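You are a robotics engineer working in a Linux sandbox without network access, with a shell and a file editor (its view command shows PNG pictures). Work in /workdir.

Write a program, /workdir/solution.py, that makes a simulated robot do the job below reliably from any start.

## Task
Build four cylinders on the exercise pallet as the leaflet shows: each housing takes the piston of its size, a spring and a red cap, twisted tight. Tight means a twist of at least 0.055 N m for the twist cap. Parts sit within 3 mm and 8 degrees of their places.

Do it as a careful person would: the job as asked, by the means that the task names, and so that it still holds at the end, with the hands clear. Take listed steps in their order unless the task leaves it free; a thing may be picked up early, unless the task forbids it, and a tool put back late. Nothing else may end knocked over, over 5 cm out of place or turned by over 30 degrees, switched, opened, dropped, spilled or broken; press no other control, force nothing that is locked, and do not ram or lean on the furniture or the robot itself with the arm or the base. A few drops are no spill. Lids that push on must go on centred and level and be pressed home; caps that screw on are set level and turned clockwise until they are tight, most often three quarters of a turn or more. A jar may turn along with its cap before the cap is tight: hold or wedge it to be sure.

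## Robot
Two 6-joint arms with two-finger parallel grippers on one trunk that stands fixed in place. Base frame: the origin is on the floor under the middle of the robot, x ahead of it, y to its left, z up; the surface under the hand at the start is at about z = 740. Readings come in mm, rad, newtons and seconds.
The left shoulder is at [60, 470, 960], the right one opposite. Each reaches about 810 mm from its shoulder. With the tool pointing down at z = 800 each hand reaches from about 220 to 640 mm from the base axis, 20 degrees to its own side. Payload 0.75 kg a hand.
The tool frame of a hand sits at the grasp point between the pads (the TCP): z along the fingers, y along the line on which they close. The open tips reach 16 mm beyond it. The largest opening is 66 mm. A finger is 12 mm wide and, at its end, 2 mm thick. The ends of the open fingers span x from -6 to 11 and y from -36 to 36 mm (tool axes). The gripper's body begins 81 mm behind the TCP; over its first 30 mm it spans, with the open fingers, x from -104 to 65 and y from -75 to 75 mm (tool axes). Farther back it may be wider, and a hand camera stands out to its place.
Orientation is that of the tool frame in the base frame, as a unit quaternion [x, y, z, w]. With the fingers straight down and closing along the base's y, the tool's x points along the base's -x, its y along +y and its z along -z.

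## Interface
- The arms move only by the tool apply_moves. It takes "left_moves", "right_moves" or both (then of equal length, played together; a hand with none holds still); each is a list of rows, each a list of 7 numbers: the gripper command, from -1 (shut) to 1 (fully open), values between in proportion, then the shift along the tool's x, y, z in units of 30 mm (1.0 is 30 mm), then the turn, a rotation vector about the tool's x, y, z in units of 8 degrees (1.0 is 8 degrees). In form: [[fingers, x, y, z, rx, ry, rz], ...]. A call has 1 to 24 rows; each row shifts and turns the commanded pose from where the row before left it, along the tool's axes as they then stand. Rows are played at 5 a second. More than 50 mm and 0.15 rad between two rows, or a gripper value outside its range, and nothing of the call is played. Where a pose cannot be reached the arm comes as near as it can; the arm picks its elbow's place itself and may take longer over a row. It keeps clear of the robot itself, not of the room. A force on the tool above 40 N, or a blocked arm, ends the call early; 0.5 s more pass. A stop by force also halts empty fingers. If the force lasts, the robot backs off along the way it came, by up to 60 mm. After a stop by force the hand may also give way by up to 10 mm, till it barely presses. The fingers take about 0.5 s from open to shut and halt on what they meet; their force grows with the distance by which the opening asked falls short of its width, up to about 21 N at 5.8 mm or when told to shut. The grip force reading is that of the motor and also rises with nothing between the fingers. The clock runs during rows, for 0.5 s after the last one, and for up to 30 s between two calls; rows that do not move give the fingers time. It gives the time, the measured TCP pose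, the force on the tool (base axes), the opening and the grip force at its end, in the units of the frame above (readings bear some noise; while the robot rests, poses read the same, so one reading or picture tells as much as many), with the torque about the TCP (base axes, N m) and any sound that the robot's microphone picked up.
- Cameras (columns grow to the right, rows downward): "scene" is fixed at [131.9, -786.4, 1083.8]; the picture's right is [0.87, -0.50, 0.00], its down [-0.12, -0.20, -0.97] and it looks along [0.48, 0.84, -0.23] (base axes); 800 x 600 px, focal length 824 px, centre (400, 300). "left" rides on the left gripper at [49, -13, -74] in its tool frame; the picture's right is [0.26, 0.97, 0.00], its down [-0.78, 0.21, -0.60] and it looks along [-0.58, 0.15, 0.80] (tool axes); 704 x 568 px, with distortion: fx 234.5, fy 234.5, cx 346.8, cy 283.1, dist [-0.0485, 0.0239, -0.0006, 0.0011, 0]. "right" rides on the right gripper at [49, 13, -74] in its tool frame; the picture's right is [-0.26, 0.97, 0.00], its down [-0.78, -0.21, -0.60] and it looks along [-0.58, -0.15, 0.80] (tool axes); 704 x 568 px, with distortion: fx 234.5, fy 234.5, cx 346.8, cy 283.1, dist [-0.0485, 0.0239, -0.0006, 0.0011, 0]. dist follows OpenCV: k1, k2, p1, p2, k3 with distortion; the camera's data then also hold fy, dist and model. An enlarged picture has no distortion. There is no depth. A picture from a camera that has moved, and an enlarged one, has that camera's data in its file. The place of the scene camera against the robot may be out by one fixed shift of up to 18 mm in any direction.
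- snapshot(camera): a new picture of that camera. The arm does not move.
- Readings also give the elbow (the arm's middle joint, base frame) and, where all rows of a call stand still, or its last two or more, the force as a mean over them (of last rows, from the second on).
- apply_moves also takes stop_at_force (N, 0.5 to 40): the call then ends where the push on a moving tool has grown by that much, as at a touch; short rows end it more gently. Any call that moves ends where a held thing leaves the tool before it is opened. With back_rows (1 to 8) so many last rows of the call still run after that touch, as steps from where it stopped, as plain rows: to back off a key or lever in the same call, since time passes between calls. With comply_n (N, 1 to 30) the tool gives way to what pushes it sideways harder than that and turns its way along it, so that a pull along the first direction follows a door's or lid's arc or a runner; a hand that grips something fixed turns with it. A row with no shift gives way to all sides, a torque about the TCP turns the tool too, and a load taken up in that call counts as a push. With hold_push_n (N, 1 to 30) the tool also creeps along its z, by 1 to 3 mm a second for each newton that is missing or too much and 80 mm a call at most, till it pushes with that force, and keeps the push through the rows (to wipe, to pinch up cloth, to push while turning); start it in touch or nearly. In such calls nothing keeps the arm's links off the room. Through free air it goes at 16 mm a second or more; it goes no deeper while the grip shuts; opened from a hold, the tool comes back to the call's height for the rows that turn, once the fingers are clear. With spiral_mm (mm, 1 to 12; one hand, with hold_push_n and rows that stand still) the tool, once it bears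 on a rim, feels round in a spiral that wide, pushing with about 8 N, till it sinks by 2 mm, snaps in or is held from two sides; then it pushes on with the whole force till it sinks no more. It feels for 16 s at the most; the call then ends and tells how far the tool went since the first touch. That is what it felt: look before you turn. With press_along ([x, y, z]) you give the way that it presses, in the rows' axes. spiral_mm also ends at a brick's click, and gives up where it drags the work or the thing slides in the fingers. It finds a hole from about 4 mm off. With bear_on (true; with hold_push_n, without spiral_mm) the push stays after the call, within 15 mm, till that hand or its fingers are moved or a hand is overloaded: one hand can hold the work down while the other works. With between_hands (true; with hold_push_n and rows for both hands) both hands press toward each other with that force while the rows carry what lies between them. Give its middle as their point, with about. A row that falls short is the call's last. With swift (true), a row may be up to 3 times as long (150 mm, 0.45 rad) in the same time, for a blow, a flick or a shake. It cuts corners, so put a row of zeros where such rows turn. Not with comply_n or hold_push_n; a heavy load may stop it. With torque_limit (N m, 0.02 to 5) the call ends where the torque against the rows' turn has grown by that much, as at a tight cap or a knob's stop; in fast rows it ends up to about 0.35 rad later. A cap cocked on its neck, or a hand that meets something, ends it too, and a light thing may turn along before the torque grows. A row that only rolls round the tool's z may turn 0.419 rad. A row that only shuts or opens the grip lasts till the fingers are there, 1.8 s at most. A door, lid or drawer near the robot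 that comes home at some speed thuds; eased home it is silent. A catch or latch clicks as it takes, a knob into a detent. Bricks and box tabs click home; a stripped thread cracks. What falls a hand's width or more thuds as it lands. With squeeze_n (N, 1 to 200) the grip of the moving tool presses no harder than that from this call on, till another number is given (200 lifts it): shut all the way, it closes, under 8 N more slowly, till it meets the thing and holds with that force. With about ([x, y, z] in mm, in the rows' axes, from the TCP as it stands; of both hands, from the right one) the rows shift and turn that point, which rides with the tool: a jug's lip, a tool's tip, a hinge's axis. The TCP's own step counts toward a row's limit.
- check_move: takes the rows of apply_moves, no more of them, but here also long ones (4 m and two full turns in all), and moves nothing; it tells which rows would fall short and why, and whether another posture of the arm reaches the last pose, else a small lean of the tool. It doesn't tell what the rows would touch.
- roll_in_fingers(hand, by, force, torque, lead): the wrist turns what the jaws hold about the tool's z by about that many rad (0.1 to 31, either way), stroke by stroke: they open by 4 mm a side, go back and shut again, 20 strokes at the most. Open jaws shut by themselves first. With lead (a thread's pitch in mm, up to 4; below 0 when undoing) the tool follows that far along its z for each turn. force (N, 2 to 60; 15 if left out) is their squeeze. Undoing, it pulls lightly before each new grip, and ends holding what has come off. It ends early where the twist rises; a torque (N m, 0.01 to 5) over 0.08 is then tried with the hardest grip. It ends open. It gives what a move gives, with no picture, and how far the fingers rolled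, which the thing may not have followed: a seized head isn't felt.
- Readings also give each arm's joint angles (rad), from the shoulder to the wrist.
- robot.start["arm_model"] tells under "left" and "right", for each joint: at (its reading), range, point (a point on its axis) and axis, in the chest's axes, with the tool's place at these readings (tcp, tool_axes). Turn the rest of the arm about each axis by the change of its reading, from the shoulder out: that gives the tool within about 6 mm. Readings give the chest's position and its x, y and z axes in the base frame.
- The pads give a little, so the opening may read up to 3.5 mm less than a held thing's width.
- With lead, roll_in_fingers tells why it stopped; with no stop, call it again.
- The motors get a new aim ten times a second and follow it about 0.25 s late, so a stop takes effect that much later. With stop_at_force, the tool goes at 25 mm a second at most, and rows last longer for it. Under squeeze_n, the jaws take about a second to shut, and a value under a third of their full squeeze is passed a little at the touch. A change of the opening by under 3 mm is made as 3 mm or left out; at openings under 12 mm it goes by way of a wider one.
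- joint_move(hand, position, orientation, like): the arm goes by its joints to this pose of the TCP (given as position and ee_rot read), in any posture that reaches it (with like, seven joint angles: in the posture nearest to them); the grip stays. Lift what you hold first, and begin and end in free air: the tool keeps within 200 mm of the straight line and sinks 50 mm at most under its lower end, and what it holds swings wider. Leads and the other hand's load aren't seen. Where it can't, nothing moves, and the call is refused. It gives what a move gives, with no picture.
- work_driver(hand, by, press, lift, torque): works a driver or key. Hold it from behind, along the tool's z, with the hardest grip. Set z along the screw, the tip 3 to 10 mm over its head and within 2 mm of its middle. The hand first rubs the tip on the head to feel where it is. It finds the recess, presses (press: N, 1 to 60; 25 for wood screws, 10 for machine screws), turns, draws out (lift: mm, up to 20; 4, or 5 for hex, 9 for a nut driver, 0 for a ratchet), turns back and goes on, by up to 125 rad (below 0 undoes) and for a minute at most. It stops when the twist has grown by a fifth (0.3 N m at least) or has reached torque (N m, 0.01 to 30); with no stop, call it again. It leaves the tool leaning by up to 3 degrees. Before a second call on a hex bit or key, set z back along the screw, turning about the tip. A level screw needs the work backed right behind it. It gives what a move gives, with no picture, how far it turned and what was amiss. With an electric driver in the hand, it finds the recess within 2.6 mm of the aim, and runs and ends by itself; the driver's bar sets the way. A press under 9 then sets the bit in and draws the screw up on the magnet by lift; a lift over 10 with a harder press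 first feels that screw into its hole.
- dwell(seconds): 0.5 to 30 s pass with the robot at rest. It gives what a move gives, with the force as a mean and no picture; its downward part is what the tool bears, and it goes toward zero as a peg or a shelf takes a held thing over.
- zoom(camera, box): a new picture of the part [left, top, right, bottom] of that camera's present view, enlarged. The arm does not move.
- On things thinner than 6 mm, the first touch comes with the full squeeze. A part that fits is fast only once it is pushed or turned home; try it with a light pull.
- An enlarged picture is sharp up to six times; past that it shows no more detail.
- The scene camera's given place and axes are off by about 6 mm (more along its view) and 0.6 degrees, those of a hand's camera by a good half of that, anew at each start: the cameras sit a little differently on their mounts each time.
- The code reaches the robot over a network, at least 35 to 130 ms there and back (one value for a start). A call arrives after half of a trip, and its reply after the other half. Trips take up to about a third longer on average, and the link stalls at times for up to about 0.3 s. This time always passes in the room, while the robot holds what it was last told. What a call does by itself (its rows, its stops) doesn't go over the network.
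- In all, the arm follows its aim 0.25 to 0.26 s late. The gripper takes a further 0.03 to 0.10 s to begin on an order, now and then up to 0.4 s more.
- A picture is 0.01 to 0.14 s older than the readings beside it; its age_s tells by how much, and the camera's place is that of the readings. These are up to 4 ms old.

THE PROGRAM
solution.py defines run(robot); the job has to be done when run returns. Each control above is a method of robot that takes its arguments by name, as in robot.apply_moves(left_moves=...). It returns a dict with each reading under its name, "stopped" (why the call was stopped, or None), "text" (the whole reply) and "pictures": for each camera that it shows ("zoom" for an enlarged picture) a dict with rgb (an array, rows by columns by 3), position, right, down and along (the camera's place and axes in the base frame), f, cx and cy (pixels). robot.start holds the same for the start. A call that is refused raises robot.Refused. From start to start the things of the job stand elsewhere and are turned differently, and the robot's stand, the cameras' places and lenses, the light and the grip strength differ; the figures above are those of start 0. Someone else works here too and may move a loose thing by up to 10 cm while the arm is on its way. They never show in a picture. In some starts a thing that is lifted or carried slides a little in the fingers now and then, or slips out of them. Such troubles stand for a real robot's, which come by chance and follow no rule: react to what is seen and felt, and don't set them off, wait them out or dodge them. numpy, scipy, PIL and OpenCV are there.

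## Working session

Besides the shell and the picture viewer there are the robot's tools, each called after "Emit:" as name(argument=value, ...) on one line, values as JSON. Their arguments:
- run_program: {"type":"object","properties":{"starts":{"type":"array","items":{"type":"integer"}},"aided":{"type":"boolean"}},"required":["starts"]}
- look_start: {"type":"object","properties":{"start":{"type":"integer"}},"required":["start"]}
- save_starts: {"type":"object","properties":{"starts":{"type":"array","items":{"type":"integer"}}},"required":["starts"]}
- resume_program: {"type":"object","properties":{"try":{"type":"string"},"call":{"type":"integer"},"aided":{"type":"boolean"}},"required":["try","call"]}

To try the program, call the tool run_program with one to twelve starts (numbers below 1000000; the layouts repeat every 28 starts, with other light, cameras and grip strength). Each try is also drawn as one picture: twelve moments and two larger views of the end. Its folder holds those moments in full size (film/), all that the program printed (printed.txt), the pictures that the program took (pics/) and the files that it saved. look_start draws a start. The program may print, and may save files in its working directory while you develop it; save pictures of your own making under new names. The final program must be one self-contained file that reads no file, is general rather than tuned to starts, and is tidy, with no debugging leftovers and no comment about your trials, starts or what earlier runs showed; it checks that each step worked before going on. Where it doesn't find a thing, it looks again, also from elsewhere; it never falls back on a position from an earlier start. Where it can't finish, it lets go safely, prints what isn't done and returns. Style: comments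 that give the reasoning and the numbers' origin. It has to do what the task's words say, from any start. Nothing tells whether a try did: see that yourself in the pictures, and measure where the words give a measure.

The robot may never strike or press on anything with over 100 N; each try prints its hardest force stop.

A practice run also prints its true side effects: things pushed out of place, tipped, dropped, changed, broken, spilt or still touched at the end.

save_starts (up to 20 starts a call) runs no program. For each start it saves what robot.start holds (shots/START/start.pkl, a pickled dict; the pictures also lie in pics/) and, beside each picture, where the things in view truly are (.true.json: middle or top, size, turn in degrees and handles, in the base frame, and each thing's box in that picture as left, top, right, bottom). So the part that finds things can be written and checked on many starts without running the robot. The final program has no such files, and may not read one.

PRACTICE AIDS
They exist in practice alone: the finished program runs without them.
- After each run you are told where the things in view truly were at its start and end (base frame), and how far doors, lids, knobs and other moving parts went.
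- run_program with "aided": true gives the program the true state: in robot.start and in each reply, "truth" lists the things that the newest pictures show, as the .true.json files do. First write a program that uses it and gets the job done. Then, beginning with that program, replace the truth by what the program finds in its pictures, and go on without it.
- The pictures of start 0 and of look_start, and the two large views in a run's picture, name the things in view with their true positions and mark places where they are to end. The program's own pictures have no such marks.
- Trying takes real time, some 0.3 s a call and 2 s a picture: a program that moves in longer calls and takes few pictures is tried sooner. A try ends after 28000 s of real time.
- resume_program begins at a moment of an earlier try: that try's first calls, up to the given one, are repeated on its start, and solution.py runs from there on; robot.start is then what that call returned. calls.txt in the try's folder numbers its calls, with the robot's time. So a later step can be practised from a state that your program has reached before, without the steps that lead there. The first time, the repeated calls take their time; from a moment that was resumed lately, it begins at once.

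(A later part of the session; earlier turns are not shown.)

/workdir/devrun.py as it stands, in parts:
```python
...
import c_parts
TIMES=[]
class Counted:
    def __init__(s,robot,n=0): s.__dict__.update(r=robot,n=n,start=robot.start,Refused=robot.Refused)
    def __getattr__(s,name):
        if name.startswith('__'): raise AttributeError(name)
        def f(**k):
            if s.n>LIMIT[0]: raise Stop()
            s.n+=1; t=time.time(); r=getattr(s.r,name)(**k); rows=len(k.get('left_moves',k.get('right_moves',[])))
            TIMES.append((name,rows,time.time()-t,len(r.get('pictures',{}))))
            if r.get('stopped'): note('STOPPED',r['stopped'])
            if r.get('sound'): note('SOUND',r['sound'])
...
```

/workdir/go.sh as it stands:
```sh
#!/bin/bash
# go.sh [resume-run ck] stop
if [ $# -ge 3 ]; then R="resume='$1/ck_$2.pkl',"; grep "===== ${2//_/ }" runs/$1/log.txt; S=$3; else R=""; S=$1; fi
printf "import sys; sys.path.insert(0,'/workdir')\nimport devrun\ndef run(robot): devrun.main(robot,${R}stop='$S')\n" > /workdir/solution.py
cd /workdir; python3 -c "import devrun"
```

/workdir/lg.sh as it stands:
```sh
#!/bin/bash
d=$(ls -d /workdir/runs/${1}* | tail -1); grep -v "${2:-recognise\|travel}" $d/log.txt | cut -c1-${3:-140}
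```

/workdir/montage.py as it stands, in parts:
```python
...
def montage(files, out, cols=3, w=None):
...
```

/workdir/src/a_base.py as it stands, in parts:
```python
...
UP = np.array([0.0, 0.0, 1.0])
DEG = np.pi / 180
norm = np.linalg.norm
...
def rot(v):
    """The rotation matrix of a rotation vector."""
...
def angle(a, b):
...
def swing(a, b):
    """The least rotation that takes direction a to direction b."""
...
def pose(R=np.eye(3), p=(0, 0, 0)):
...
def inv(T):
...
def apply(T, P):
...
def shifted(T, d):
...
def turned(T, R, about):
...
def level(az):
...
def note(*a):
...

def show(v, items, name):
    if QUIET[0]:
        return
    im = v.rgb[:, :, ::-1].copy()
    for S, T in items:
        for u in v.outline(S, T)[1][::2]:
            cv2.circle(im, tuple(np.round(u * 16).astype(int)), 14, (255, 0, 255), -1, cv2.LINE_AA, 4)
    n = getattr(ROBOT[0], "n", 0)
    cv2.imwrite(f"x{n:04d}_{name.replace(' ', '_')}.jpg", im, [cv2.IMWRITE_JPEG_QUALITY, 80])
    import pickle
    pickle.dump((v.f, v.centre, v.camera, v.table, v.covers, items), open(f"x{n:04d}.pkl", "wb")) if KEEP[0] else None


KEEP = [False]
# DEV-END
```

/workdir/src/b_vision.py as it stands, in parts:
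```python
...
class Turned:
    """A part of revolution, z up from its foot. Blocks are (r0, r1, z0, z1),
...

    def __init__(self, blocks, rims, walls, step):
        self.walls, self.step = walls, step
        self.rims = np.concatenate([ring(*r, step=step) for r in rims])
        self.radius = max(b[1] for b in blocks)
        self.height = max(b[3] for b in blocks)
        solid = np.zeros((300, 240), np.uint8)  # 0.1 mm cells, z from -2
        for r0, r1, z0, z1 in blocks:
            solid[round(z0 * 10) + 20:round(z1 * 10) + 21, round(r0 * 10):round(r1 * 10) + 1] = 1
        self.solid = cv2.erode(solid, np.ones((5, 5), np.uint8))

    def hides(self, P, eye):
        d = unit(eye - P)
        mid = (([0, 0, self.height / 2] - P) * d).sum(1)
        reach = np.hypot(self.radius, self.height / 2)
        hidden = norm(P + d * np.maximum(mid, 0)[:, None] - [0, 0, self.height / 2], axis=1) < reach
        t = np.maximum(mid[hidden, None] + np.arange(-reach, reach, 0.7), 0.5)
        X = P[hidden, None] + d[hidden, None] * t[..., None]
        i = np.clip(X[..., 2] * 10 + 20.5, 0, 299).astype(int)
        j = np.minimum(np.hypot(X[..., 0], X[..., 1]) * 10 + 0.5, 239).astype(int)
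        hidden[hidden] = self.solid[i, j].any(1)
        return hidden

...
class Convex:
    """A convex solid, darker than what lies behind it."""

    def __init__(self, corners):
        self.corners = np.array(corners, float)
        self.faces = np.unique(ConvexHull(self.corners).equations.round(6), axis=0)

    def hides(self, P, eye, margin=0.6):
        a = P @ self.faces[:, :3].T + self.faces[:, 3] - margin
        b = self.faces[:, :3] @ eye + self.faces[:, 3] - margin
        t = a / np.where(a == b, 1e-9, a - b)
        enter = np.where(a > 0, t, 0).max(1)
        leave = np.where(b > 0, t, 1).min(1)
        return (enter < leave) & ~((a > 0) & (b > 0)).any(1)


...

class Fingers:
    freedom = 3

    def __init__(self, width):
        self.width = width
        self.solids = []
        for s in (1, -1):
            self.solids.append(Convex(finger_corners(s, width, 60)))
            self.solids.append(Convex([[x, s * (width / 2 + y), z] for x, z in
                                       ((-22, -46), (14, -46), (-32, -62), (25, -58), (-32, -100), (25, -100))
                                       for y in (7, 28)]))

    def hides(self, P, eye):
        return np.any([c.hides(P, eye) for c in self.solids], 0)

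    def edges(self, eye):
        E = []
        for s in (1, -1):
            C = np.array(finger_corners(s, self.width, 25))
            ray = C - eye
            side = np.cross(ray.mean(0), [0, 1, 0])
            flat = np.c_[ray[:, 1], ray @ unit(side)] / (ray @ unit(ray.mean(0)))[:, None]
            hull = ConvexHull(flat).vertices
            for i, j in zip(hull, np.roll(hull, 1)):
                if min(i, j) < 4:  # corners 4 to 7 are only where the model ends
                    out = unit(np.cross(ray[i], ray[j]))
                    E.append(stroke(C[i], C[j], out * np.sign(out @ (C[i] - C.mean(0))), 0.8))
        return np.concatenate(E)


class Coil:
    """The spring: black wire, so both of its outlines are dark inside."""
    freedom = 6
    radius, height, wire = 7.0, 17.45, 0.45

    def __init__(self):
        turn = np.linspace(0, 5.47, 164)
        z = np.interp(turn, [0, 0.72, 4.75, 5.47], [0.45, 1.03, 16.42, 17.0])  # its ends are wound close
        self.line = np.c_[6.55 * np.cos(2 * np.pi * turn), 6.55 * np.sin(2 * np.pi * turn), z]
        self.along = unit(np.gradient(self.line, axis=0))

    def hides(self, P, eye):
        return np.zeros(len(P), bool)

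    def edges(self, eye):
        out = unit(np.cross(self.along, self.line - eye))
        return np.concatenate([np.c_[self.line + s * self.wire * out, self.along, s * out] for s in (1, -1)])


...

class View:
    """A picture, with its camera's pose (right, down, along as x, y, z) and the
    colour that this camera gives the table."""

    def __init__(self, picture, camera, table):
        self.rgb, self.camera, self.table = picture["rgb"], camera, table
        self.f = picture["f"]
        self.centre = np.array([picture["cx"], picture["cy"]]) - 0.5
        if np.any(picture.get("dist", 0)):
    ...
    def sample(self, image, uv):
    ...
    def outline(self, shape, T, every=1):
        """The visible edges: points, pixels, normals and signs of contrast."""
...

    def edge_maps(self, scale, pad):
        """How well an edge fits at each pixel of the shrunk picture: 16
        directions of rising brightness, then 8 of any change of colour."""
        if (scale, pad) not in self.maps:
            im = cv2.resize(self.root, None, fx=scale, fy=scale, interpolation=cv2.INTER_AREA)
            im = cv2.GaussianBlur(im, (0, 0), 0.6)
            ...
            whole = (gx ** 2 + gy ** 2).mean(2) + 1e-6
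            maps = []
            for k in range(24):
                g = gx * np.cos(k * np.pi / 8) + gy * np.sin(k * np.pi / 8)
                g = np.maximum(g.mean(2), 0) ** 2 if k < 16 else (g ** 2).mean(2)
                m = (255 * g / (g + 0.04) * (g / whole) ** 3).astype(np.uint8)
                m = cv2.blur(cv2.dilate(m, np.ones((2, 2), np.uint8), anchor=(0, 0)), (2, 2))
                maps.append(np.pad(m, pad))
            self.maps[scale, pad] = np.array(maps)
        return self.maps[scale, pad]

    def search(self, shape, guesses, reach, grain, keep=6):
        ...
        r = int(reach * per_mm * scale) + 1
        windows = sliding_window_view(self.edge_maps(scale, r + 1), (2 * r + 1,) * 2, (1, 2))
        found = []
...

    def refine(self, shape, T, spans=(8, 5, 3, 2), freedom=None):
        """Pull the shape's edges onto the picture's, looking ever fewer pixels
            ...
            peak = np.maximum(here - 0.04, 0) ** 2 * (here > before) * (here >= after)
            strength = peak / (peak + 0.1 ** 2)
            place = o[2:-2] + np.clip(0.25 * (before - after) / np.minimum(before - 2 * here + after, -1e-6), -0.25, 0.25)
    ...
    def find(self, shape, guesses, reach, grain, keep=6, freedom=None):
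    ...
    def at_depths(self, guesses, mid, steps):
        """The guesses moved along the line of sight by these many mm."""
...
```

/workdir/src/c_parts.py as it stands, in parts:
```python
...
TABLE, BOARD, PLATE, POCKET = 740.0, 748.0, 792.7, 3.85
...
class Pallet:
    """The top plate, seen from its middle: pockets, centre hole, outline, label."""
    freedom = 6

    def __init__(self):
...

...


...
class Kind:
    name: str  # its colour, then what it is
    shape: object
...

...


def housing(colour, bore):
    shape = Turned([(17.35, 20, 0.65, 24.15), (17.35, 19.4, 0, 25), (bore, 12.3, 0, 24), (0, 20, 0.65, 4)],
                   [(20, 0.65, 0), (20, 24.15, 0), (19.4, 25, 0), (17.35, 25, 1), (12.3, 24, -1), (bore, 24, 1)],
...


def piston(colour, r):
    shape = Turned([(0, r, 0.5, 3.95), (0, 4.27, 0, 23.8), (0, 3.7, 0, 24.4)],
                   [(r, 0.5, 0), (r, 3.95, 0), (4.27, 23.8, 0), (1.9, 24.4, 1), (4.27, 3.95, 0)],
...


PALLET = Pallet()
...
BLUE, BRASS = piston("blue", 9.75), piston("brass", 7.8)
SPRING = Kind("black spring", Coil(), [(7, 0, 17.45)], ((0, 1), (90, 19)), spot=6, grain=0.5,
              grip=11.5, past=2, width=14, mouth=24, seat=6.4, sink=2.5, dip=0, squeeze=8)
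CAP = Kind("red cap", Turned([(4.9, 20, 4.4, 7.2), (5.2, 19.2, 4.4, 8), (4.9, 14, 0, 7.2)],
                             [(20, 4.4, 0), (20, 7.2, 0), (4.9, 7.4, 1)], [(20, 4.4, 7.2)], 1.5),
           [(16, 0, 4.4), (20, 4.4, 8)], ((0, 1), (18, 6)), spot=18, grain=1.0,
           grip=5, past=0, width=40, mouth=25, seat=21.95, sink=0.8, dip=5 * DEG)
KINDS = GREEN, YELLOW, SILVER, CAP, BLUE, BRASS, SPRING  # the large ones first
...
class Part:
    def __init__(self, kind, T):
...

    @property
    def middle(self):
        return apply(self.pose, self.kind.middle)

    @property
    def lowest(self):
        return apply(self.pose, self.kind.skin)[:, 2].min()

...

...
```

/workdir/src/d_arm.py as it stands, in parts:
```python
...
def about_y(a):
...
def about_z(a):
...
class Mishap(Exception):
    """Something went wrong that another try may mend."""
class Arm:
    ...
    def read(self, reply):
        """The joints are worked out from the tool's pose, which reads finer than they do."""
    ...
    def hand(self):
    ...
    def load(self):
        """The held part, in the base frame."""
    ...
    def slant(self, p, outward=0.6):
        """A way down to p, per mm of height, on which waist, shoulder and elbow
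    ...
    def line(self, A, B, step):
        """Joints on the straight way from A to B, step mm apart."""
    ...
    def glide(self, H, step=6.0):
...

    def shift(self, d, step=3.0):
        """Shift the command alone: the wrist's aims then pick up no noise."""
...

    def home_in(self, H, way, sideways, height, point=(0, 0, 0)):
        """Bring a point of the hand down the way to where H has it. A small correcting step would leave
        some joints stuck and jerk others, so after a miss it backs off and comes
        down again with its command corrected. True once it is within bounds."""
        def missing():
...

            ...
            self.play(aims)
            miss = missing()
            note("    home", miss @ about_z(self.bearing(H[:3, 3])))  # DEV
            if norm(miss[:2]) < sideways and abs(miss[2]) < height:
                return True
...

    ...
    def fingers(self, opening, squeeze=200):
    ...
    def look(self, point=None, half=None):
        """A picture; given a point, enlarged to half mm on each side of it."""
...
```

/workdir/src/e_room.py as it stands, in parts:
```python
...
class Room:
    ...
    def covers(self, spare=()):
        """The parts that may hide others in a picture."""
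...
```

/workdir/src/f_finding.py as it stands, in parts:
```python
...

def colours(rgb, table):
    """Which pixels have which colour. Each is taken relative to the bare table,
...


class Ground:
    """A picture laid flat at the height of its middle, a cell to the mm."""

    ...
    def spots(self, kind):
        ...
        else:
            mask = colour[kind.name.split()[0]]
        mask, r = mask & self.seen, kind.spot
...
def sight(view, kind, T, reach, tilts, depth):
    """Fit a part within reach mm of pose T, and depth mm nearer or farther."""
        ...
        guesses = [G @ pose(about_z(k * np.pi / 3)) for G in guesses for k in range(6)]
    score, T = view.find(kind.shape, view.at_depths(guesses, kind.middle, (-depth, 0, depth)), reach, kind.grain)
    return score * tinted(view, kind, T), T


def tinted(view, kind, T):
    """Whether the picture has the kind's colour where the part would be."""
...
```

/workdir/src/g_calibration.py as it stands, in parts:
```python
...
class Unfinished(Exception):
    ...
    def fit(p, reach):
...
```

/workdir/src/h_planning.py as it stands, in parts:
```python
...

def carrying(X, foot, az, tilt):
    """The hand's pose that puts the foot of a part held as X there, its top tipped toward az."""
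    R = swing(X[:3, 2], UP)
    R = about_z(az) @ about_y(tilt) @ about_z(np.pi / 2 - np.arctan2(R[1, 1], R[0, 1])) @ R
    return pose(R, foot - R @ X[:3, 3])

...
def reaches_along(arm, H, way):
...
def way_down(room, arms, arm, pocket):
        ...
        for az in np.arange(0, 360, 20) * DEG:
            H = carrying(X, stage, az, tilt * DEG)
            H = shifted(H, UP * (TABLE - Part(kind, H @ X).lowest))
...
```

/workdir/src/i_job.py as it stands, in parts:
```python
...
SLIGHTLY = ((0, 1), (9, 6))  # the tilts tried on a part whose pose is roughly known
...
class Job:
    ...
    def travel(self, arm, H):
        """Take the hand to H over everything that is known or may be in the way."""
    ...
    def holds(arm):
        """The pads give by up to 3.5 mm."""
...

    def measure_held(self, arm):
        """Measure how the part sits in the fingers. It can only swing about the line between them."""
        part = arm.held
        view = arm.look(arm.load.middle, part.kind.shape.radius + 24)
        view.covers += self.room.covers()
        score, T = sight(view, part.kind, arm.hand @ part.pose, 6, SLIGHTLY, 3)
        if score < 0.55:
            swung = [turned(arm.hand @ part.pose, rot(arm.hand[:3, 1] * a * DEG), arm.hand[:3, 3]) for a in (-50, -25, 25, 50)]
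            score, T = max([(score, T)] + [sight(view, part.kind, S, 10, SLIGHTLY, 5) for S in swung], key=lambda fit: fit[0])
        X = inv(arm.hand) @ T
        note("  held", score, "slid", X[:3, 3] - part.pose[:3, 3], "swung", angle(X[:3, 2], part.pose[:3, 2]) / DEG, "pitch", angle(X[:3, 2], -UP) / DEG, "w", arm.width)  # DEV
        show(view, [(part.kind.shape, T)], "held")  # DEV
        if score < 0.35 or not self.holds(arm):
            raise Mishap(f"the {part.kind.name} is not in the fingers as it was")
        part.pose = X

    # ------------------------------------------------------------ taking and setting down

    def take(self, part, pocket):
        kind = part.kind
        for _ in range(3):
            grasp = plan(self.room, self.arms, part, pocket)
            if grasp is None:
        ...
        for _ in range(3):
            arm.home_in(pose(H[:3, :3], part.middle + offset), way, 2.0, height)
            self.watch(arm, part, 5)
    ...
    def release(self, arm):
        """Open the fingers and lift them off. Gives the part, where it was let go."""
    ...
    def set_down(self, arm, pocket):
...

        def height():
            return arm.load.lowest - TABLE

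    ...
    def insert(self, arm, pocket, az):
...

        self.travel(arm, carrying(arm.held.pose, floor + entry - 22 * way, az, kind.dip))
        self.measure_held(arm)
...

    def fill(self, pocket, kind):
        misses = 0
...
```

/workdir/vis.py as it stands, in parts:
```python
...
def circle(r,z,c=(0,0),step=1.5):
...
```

View /workdir/v/m.png

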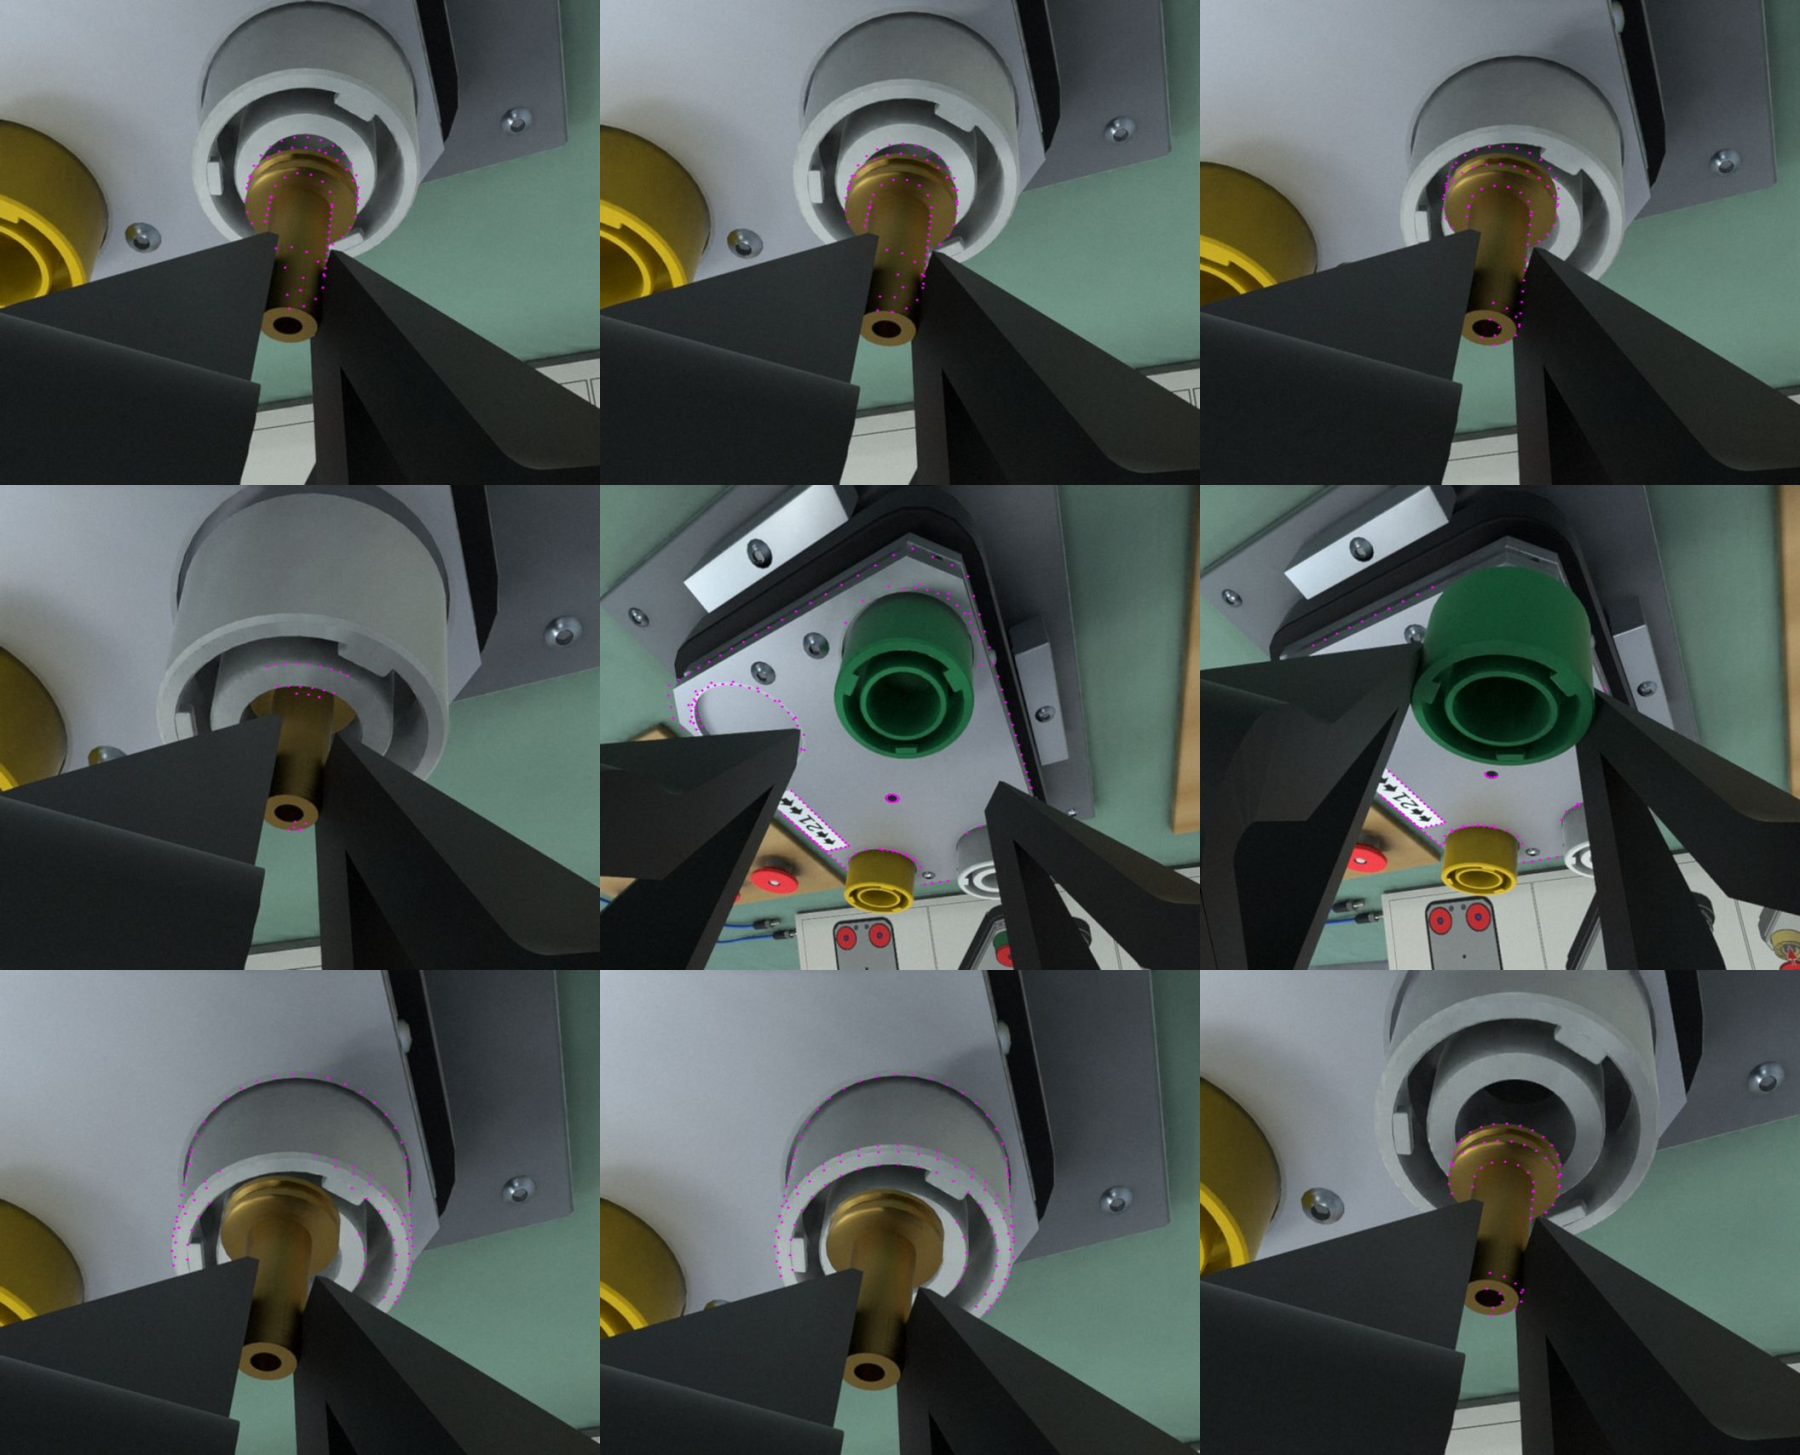

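```bash
cd /workdir; python3 - <<'E'
import re
p='src/b_vision.py'; s=open(p).read()
s=s.replace('''    def __init__(self, blocks, rims, walls, step):
        self.walls, self.step = walls, step''','''    def __init__(self, colour, blocks, rims, walls, step):
        self.colour, self.walls, self.step = colour, walls, step''')
s=s.replace("    def hides(self, P, eye, margin=0.6):\n        a = P @ self.faces[:, :3].T + self.faces[:, 3] - margin\n        b = self.faces[:, :3] @ eye + self.faces[:, 3] - margin",
 "    def hides(self, P, eye):\n        a = P @ self.faces[:, :3].T + self.faces[:, 3]\n        b = self.faces[:, :3] @ eye + self.faces[:, 3]")
s=s.replace('"""A convex solid, darker than what lies behind it."""','"""A convex solid that may stand in the line of sight."""')
s=s.replace("class Fingers:\n    freedom = 3","class Fingers:\n    freedom, colour = 3, None").replace('''dark inside."""
    freedom = 6''','''dark inside."""
    freedom, colour = 6, None''')
f=open('src/f_finding.py').read()
a=f.index('def colours'); b=f.index('class Ground')
col=f[a:b]; f=f[:a]+f[b:]
f=f[:f.index('def tinted')].rstrip()+'\n'
f=f.replace('''    score, T = view.find(kind.shape, view.at_depths(guesses, kind.middle, (-depth, 0, depth)), reach, kind.grain)
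    return score * tinted(view, kind, T), T''','''    return view.find(kind.shape, view.at_depths(guesses, kind.middle, (-depth, 0, depth)), reach, kind.grain)''')
f=f.replace('colour[kind.name.split()[0]]','colour[kind.shape.colour]')
open('src/f_finding.py','w').write(f)
s=s.replace("class View:",col+"class View:")
s=s.replace('''    def edge_maps(self, scale, pad):''','''    def beside(self, colour):
        """1 within 3 pixels of this colour, else 0: only there can a part's edge be."""
        if colour not in self.maps:
            mask = np.ones(self.rgb.shape[:2], np.uint8)
            if colour:
                mask &= colours(self.smooth ** 2 - 8, self.table)[colour]
            self.maps[colour] = cv2.dilate(cv2.medianBlur(mask, 3), np.ones((7, 7), np.uint8)).astype(np.float32)
        return self.maps[colour]

    def edge_maps(self, scale, pad, colour):''')
s=s.replace("        if (scale, pad) not in self.maps:\n","        if (scale, pad, colour) not in self.maps:\n").replace("self.maps[scale, pad]","self.maps[scale, pad, colour]")
s=s.replace("            maps = []\n","            full = 255 * (cv2.resize(self.beside(colour), im.shape[1::-1], interpolation=cv2.INTER_AREA) > 0.3)\n            maps = []\n").replace("m = (255 * g /","m = (full * g /")
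s=s.replace("self.edge_maps(scale, r + 1)","self.edge_maps(scale, r + 1, shape.colour)")
s=s.replace("strength = peak / (peak + 0.1 ** 2)","strength = peak / (peak + 0.1 ** 2) * self.sample(self.beside(shape.colour), line[:, 2:-2])")
open(p,'w').write(s)
p='src/c_parts.py'; s=open(p).read()
s=s.replace('label."""\n    freedom = 6','label."""\n    freedom, colour = 6, None').replace("shape = Turned([(17.35","shape = Turned(colour, [(17.35").replace("shape = Turned([(0, r","shape = Turned(colour, [(0, r").replace('Turned([(4.9, 20','Turned("red", [(4.9, 20')
s=s.replace("    name: str  # its colour, then what it is","    name: str")
open(p,'w').write(s)

p='src/h_planning.py'; s=open(p).read()
s=s.replace('''def carrying(X, foot, az, tilt):
    """The hand's pose that puts the foot of a part held as X there, its top tipped toward az."""
    R = swing(X[:3, 2], UP)
    R = about_z(az) @ about_y(tilt) @ about_z(np.pi / 2 - np.arctan2(R[1, 1], R[0, 1])) @ R
''','''def carrying(X, foot, az, tilt, toward):
    """The pose of a hand that leans toward az and puts the foot of a part
    held as X there, the part's top tipped toward another azimuth."""
    R = swing(X[:3, 2], UP)
    R = rot(tilt * level(toward + np.pi / 2)) @ about_z(az + np.pi / 2 - np.arctan2(R[1, 1], R[0, 1])) @ R
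''')
s=s.replace("az, kind.dip)","az, kind.dip, arm.bearing(floor))").replace("carrying(X, stage, az, tilt * DEG)","carrying(X, stage, az, tilt * DEG, az)")
open(p,'w').write(s)

p='src/d_arm.py'; s=open(p).read()
s=s.replace("def home_in(self, H, way, sideways, height, point=(0, 0, 0)):","def home_in(self, H, way, bounds, point=(0, 0, 0)):")
s=s.replace('''True once it is within bounds."""''','''True once it is within bounds (outward, sideways, up)."""''')
s=s.replace('''            miss = missing()
            note("    home", miss @ about_z(self.bearing(H[:3, 3])))  # DEV
            if norm(miss[:2]) < sideways and abs(miss[2]) < height:''','''            miss = missing() @ about_z(self.bearing(H[:3, 3]))
            note("    home", miss)  # DEV
            if (abs(miss) < bounds).all():''')
s=s.replace('''    def shift(self, d, step=3.0):''','''    @property
    def lag(self):
        """How far the hand is above its command. Each mm that it grows at a touch is about 0.7 N."""
        return self.hand[2, 3] - self.aim[2, 3]

    def shift(self, d, step=3.0):''')
open(p,'w').write(s)

p='src/i_job.py'; s=open(p).read()
s=s.replace("way, 2.0, height)","way, (2.0, 2.0, height))")
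a=s.index('    def measure_held'); b=s.index('    # ------------------------------------------------------------ taking and')
s=s[:a]+'''    def measure_held(self, arm):
        """Measure how the part sits in the fingers. It can only slide, or swing about the line
        between them; as it mostly has done neither, another pose must fit clearly better."""
        part, kind = arm.held, arm.held.kind
        view = arm.look(arm.load.middle, kind.shape.radius + 24)
        view.covers += self.room.covers()
        prior = arm.load.pose  # DEV
        score, T = view.find(kind.shape, [arm.load.pose], 2.5, 0.4)
        if score < 0.6:
            swung = [turned(arm.load.pose, rot(arm.hand[:3, 1] * a * DEG), arm.hand[:3, 3]) for a in range(-60, 61, 20)]
            other = max((sight(view, kind, S, 8, SLIGHTLY, 4) for S in swung), key=lambda fit: fit[0])
            note("  held?", score, other[0])  # DEV
            if other[0] > score + 0.08:
                score, T = other
        X = inv(arm.hand) @ T
        note("  held", score, "slid", X[:3, 3] - part.pose[:3, 3], "swung", angle(X[:3, 2], part.pose[:3, 2]) / DEG, "pitch", angle(X[:3, 2], -UP) / DEG, "w", arm.width, "y", apply(X, UP * kind.grip)[1])  # DEV
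        show(view, [(part.kind.shape, T)], "held", (prior, arm.hand))  # DEV
        if score < 0.35 or not self.holds(arm):
            raise Mishap(f"the {kind.name} is not in the fingers as it was")
        part.pose = X

'''+s[b:]
a=s.index('        def height():\n            return arm.load.lowest'); b=s.index('    def fill')
s=s[:a]+'''        arm.glide(shifted(arm.hand, UP * (TABLE + 7 - arm.load.lowest)), 4)
        lag = arm.lag
        while arm.load.lowest > TABLE + 0.6 and arm.lag < lag + 2:
            arm.shift(-UP * np.clip(arm.load.lowest - TABLE, 1, 2.5))
        note("  set down", arm.load.lowest - TABLE, "tilt", angle(arm.load.pose[:3, 2], UP) / DEG)  # DEV
        self.room.loose.append(self.release(arm))

    # ------------------------------------------------------------ building

    def see_housing(self, arm, pocket, other):
        """The foot of the pocket's housing, as a picture from here has it: its 0.7 mm of play
        and the arm's remaining error, about as much, then cancel. The part other may hide some of it."""
        floor = self.room.floor(pocket)
        if not self.room.built[pocket]:
            return floor
        housing = self.room.built[pocket][0]
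        view = arm.look(floor + 18 * UP, 40)
        view.covers += [(other.kind.bulk, other.pose)] + self.room.covers([housing])
        guesses = view.at_depths([housing.pose], housing.kind.middle, (-2, 0, 2))
        score, T = view.find(housing.kind.shape, guesses, 3, 0.5, freedom=3)
        note("    housing", score, T[:3, 3] - floor, "n", len(view.last[0]))  # DEV
        show(view, [(housing.kind.shape, T)], "housing", housing.pose)  # DEV
        return T[:3, 3] if score > 0.45 and norm(T[:3, 3] - floor) < 3.5 else floor

    def insert(self, arm, pocket, az):
        """Bring the held part in short of its place with its outer edge low. That edge
        dips in, and as the part moves on, the far wall centres it. True if it is in."""
        kind, floor = arm.held.kind, self.room.floor(pocket)
        way, bearing = arm.slant(floor), arm.bearing(floor)
        axes = about_z(bearing)  # outward, sideways, up
        drop = kind.hull[0][0] * np.sin(kind.dip)  # of the outer edge below the foot's middle
        entry = axes @ [-2.8, -0.4, kind.mouth + drop + 1.6]
        if kind is SPRING:  # it comes in upright, and passes over the rod first
            entry = axes @ [-0.5, -0.2, kind.mouth + 5]
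        self.travel(arm, carrying(arm.held.pose, floor + entry - 22 * way, az, kind.dip, bearing))
        self.measure_held(arm)
        floor = self.see_housing(arm, pocket, arm.load)
        H = carrying(arm.held.pose, floor + entry, az, kind.dip, bearing)
        if not reaches_along(arm, H, way):
            return False  # the part has swung in the fingers
        arm.home_in(H, way, (0.9 if kind is SPRING else 1.4, 0.9, 1.2), arm.held.pose[:3, 3])

        def foot():
            return (arm.load.pose[:3, 3] - floor) @ axes

        # Each step goes only onward, so that no joint has to cross its band.
        goal, lag = max(kind.mouth - kind.sink - 2, kind.seat + drop), arm.lag
        for _ in range(14):
            (x, y, z), push = foot(), arm.lag - lag
            note("    lower", foot(), "push", push)  # DEV
            resting = push > 1.3
            if z < goal + 0.4 or (resting and x > 1.0) or push > 4:
                break
            down = 0.3 if resting else np.clip(z - goal, 1, 2)
            out = 1.5 - x if resting else -x if z < kind.mouth + drop - 0.5 else 0
            arm.shift(axes @ [np.clip(out, 0.15 * down, 1.5), np.clip(-y, 0, 0.7), -down])
        self.measure_held(arm)
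        note("  down", foot(), "sunk", kind.mouth - foot()[2], "tilt", arm.load.pose[:2, 2] @ axes[:2, :2] / DEG)  # DEV
        return kind.mouth - foot()[2] > kind.sink and norm(foot()[:2]) < 3

    def seated(self, arm, pocket, kind):
        """The part in its place, if the picture shows it there."""
        room = self.room
        home = Part(kind, pose(p=room.floor(pocket) + UP * kind.seat))
        seat = pose(p=self.see_housing(arm, pocket, home) + UP * kind.seat)
        view = arm.look(home.middle, 40)
        view.covers += room.covers()
        if kind.seat in (0, CAP.seat):
            score, T = sight(view, kind, seat, 5, ((0, 1), (6, 6)), 2)
        else:
            score, T = view.find(kind.shape, [seat @ pose(about_z(k * np.pi / 6)) for k in range(12 if kind is SPRING else 1)], 2, 0.3, freedom=2)
        off = T[:3, 3] - seat[:3, 3]
        note(" seated?", kind.name, score, off, "tilt", angle(T[:3, 2], UP) / DEG, "n", len(view.outline(kind.shape, T)[0]))  # DEV
        show(view, [(kind.shape, T)], "seated", seat)  # DEV
        if kind in (SPRING, BLUE, BRASS) or (score > 0.4 and norm(off[:2]) < 3 and abs(off[2]) < 2 and angle(T[:3, 2], UP) < 2.5 * DEG):
            return home
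        self.room.loose.append(Part(kind, T))
        return None

'''+s[b:]
open(p,'w').write(s)
p='src/a_base.py'; s=open(p).read()
s=s.replace("def show(v, items, name):","def show(v, items, name, extra=None):")
s=s.replace('''    pickle.dump((v.f, v.centre, v.camera, v.table, v.covers, items), open(f"x{n:04d}.pkl", "wb")) if KEEP[0] else None
''','''    if KEEP[0]:
        np.savez(f"x{n:04d}_{name}", png=cv2.imencode(".png", v.rgb)[1], f=v.f, centre=v.centre, camera=v.camera, table=v.table,
                 rest=np.frombuffer(pickle.dumps(([(NAME(S), T) for S, T in v.covers], [(NAME(S), T) for S, T in items], extra)), np.uint8))
''').replace("KEEP = [False]","KEEP = [True]\nNAMES = {}\n\n\ndef NAME(S):\n    return NAMES.get(id(S)) or getattr(S, 'width', None)\n")
open(p,'w').write(s)
p='devrun.py'; s=open(p).read()
s=s.replace("TIMES=[]\n","""TIMES=[]
SHAPES={**{k.name:k.shape for k in KINDS},**{k.name+' bulk':k.bulk for k in KINDS},'pallet':PALLET}
a_base.NAMES.update({id(S):n for n,S in SHAPES.items()})
KIND={k.name:k for k in KINDS}
def loadview(path):
    d=np.load(path); covers,items,extra=pickle.loads(d['rest'].tobytes())
    v=View(dict(rgb=cv2.imdecode(d['png'],1),f=float(d['f']),cx=d['centre'][0]+.5,cy=d['centre'][1]+.5),d['camera'],d['table'])
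    v.covers=[(SHAPES[n] if isinstance(n,str) else Fingers(n),T) for n,T in covers]
    return v,items,extra
""")
open(p,'w').write(s)
E
./go.sh 040_start17 1_far_left 3; head -3 runs/040_start17/calls.txt; sed -n 170,173p runs/040_start17/calls.txt
```

```text
#172 ===== 1 far left t 215 real 237
1 3.6 s apply_moves
2 3.6 s snapshot
3 5.2 s apply_moves
170 215.6 s apply_moves
171 215.7 s zoom
172 215.8 s zoom
173 219.0 s apply_moves
```

Emit:
resume_program(try="040_start17", call=172)

```text
start 17: the program ran to its end; ended at 377 s after 111 calls; force stops 0; side effects: none; picture: runs/041_start17/film.png
truly, at the start (base frame, mm): narrow housing middle [634.0, 345.0, 760.0], turned -45.0 degrees; narrow piston middle [482.0, 318.0, 760.0], turned -82.0 degrees; piston spring middle [481.0, -115.0, 756.0], turned 17.0 degrees; wide housing middle [664.0, 236.0, 760.0], turned -171.0 degrees; wide piston middle [525.0, 482.0, 760.0], turned -93.0 degrees; piston spring middle [680.0, -275.0, 747.0], turned -90.0 degrees; wide housing middle [637.0, 436.0, 760.0], turned -42.0 degrees; wide piston middle [593.0, 280.0, 760.0], turned -134.0 degrees; piston spring middle [497.0, -209.0, 756.0], turned 129.0 degrees; wide housing middle [453.0, 386.0, 758.0], turned 128.0 degrees; wide piston middle [475.0, 466.0, 760.0], turned 62.0 degrees; piston spring middle [445.0, -297.0, 747.0], turned 91.0 degrees; twist cap middle [610.0, -76.0, 762.0], turned -90.0 degrees; twist cap middle [610.0, -145.0, 762.0], turned -65.0 degrees; twist cap middle [610.0, -215.0, 762.0], turned -40.0 degrees; twist cap middle [610.0, -285.0, 762.0], turned -15.0 degrees
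truly, at the end (base frame, mm): narrow housing middle [577.0, 118.0, 801.0], turned -64.0 degrees; narrow piston middle [354.0, 79.0, 746.0], turned -3.0 degrees; piston spring middle [481.0, -115.0, 756.0], turned 17.0 degrees; wide housing middle [576.0, 50.0, 801.0], turned 180.0 degrees; piston spring middle [680.0, -275.0, 747.0], turned -90.0 degrees; wide housing middle [465.0, 50.0, 801.0], turned -73.0 degrees; wide piston middle [593.0, 280.0, 760.0], turned -134.0 degrees; piston spring middle [497.0, -209.0, 756.0], turned 129.0 degrees; wide housing middle [465.0, 119.0, 801.0], turned -93.0 degrees; piston spring middle [445.0, -297.0, 747.0], turned 91.0 degrees; twist cap middle [610.0, -76.0, 762.0], turned -90.0 degrees; twist cap middle [610.0, -145.0, 762.0], turned -65.0 degrees; twist cap middle [610.0, -215.0, 762.0], turned -40.0 degrees; twist cap middle [610.0, -285.0, 762.0], turned -15.0 degrees; housing board middle [565.0, 350.0, 744.0], turned -88.0 degrees; hose plug middle [498.0, -372.0, 746.0], turned -90.0 degrees
stop
calls 283 real 281
```

```bash
cd /workdir; ./lg.sh 041 "travel"
```

```text
#172 ===== 1 far left t 215 real 105
#175   recognise brass piston 0.75 [473.2 319.1 763.9] tilt 0.89 low 751.54
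#175  grasp left cost 0.25 lean 25.00 pitch 25.00 way [ 0.6 -0.  -1. ] open 24.50
#178   watch brass piston 0.74 moved [ 0.8  0.6 -2.8] tilt 0.40 low 748.77
#180     home [-0.3 -0.4 -0.3]
#181   watch brass piston 0.54 moved [0.8 0.1 0.4] tilt 1.49 low 748.99
#182   shut miss [-1.2 -0.4 -0.6] w 7.10
#186   held? 0.53 0.53
#186   held 0.53 slid [ 0.  -0.1  1.1] swung 1.15 pitch 23.82 w 7.10 y -0.31
#187     housing 0.66 [-0.4 -0.3  0.5] n 287
#189     home [-0.5 -0.4 -0.2]
#189     lower [-3.3 -0.8 26.4] push 0.00
#190     lower [-2.9 -0.1 25. ] push 0.58
#191     lower [-2.7  0.1 24. ] push 1.58
#192     lower [-1.2 -0.1 22.9] push 0.76
#193     lower [ 0.6  0.3 19.6] push -0.52
#194     lower [ 0.8  0.4 19.5] push 1.38
#195     lower [ 0.7  0.5 18.3] push 0.47
#196     lower [ 0.7  0.7 16.8] push 0.24
#197   held? 0.38 0.47
#197   held 0.47 slid [-12.4   1.1  -6.5] swung 53.94 pitch 31.18 w 7.10 y -2.30
#197   down [10.9  1.9 26.3] sunk -2.29 tilt [-39.5 -10.9]
#200   held? 0.45 0.59
#200   held 0.59 slid [12.4 -1.2  6.5] swung 54.18 pitch 24.05 w 7.10 y -0.34
#204   set down 0.12 tilt 54.45
#209   recognise brass piston 0.47 [348.1  77.  745.3] tilt 99.26 low 738.95
#209   GONE brass piston [346.1  87.8 753.5]
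#226   recognise blue piston 0.64 [524.3 589.  761.1] tilt 121.18 low 751.18
#230   recognise black spring 0.56 [ 476.6 -114.2  756.3] tilt 0.22 low 747.53
#233   recognise red cap 0.80 [ 606.4 -213.3  762. ] tilt 0.88 low 757.79
#234   recognise red cap 0.81 [ 605.4 -143.5  761.8] tilt 0.37 low 757.70
#235   recognise red cap 0.83 [604.4 -73.7 761.5] tilt 0.02 low 757.47
#236   recognise blue piston 0.60 [ 753.1 -220.5  761.8] tilt 45.68 low 746.33
#239   recognise blue piston 0.58 [ 543.9 -423.9  742.2] tilt 120.23 low 732.31
#240   recognise black spring 0.73 [ 441.6 -295.8  744.6] tilt 90.27 low 737.61
#243   recognise red cap 0.83 [ 607.  -282.2  761.4] tilt 3.08 low 756.54
#244   recognise black spring 0.80 [ 677.6 -271.9  744.7] tilt 90.37 low 737.73
#248   recognise black spring 0.18 [500.2 620.1 703.6] tilt 88.46 low 696.37
#249   recognise black spring 0.21 [498.7 546.  721.1] tilt 91.22 low 714.09
#250   recognise black spring 0.27 [517.  590.2 665.2] tilt 15.60 low 654.97
#253   recognise blue piston 0.56 [593.4 583.1 756.6] tilt 92.58 low 747.41
#254   recognise blue piston 0.46 [616.  583.1 767. ] tilt 96.91 low 758.53
#258   recognise blue piston 0.60 [ 578.7 -415.1  755.8] tilt 98.00 low 747.56
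#259   recognise black spring 0.20 [ 512.5 -403.6  721.2] tilt 86.84 low 713.73
#260   recognise black spring 0.19 [ 499.7 -367.2  728.5] tilt 90.95 low 721.31
#261   recognise black spring 0.18 [ 527.5 -439.9  668.9] tilt 92.39 low 661.59
#264   recognise blue piston 0.56 [ 598.1 -414.2  753.8] tilt 93.53 low 744.81
#265   recognise blue piston 0.43 [ 624.8 -407.7  759.9] tilt 91.65 low 750.63
#283 snapshot 24 rows 0 time 24.20
#283 apply_moves 58 rows 505 time 98.88
#283 zoom 29 rows 0 time 30.40
#283 cpu 23.05
```

```bash
cd /workdir; cat > dv.py <<'E'
from devrun import *
from montage import montage
def overlay(v,S,T,size=560,mask=False,label=''):
    s,T2=v.refine(S,T,(2,)); P,uv,n,miss,w=v.last
    c=(uv.min(0)+uv.max(0))/2; h=max(np.ptp(uv,axis=0).max()*.62,50); k=size/(2*h)
    M=np.array([[k,0,size/2-k*c[0]],[0,k,size/2-k*c[1]]])
    rgb=(255*(v.rgb/255.)**.7).astype(np.uint8)
    if mask and S.colour: rgb=np.where(v.beside(S.colour)[...,None]>0,rgb,rgb//2+np.array([0,50,60],np.uint8))
    im=cv2.warpAffine(rgb[:,:,::-1].copy(),M,(size,size),flags=cv2.INTER_CUBIC)
    for u,ww in zip(uv,w): cv2.circle(im,tuple(np.round(M@[*u,1]).astype(int)),2,(0,int(255*ww),int(255*(1-ww))),-1)
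    cv2.putText(im,'%s %.2f n%d'%(label,s,len(w)),(5,18),0,.55,(255,255,255),2)
    return im
E
ls runs/041_start17/*.npz | head -20 | xargs -n1 basename | tr '\n' ' '; python3 - <<'E'
from dv import *
ims=[]
for n in ('0181_watch','0186_held','0197_held','0209_rec','0226_rec','0236_rec'):
    v,items,ex=loadview(f'runs/041_start17/x{n}.npz'); S,T=SHAPES[items[0][0]],items[0][1]
    if n=='0197_held': T=ex[0]
    ims.append(overlay(v,S,T,mask=True,label=n))
montage(ims,'v/m.png',3)
E
```

```text
x0174_scan.npz x0175_rec.npz x0178_watch.npz x0181_watch.npz x0186_held.npz x0187_housing.npz x0197_held.npz x0200_held.npz x0208_scan.npz x0209_rec.npz x0211_scan.npz x0213_scan.npz x0215_scan.npz x0217_scan.npz x0219_scan.npz x0221_scan.npz x0223_scan.npz x0225_scan.npz x0226_rec.npz x0229_scan.npz 
```

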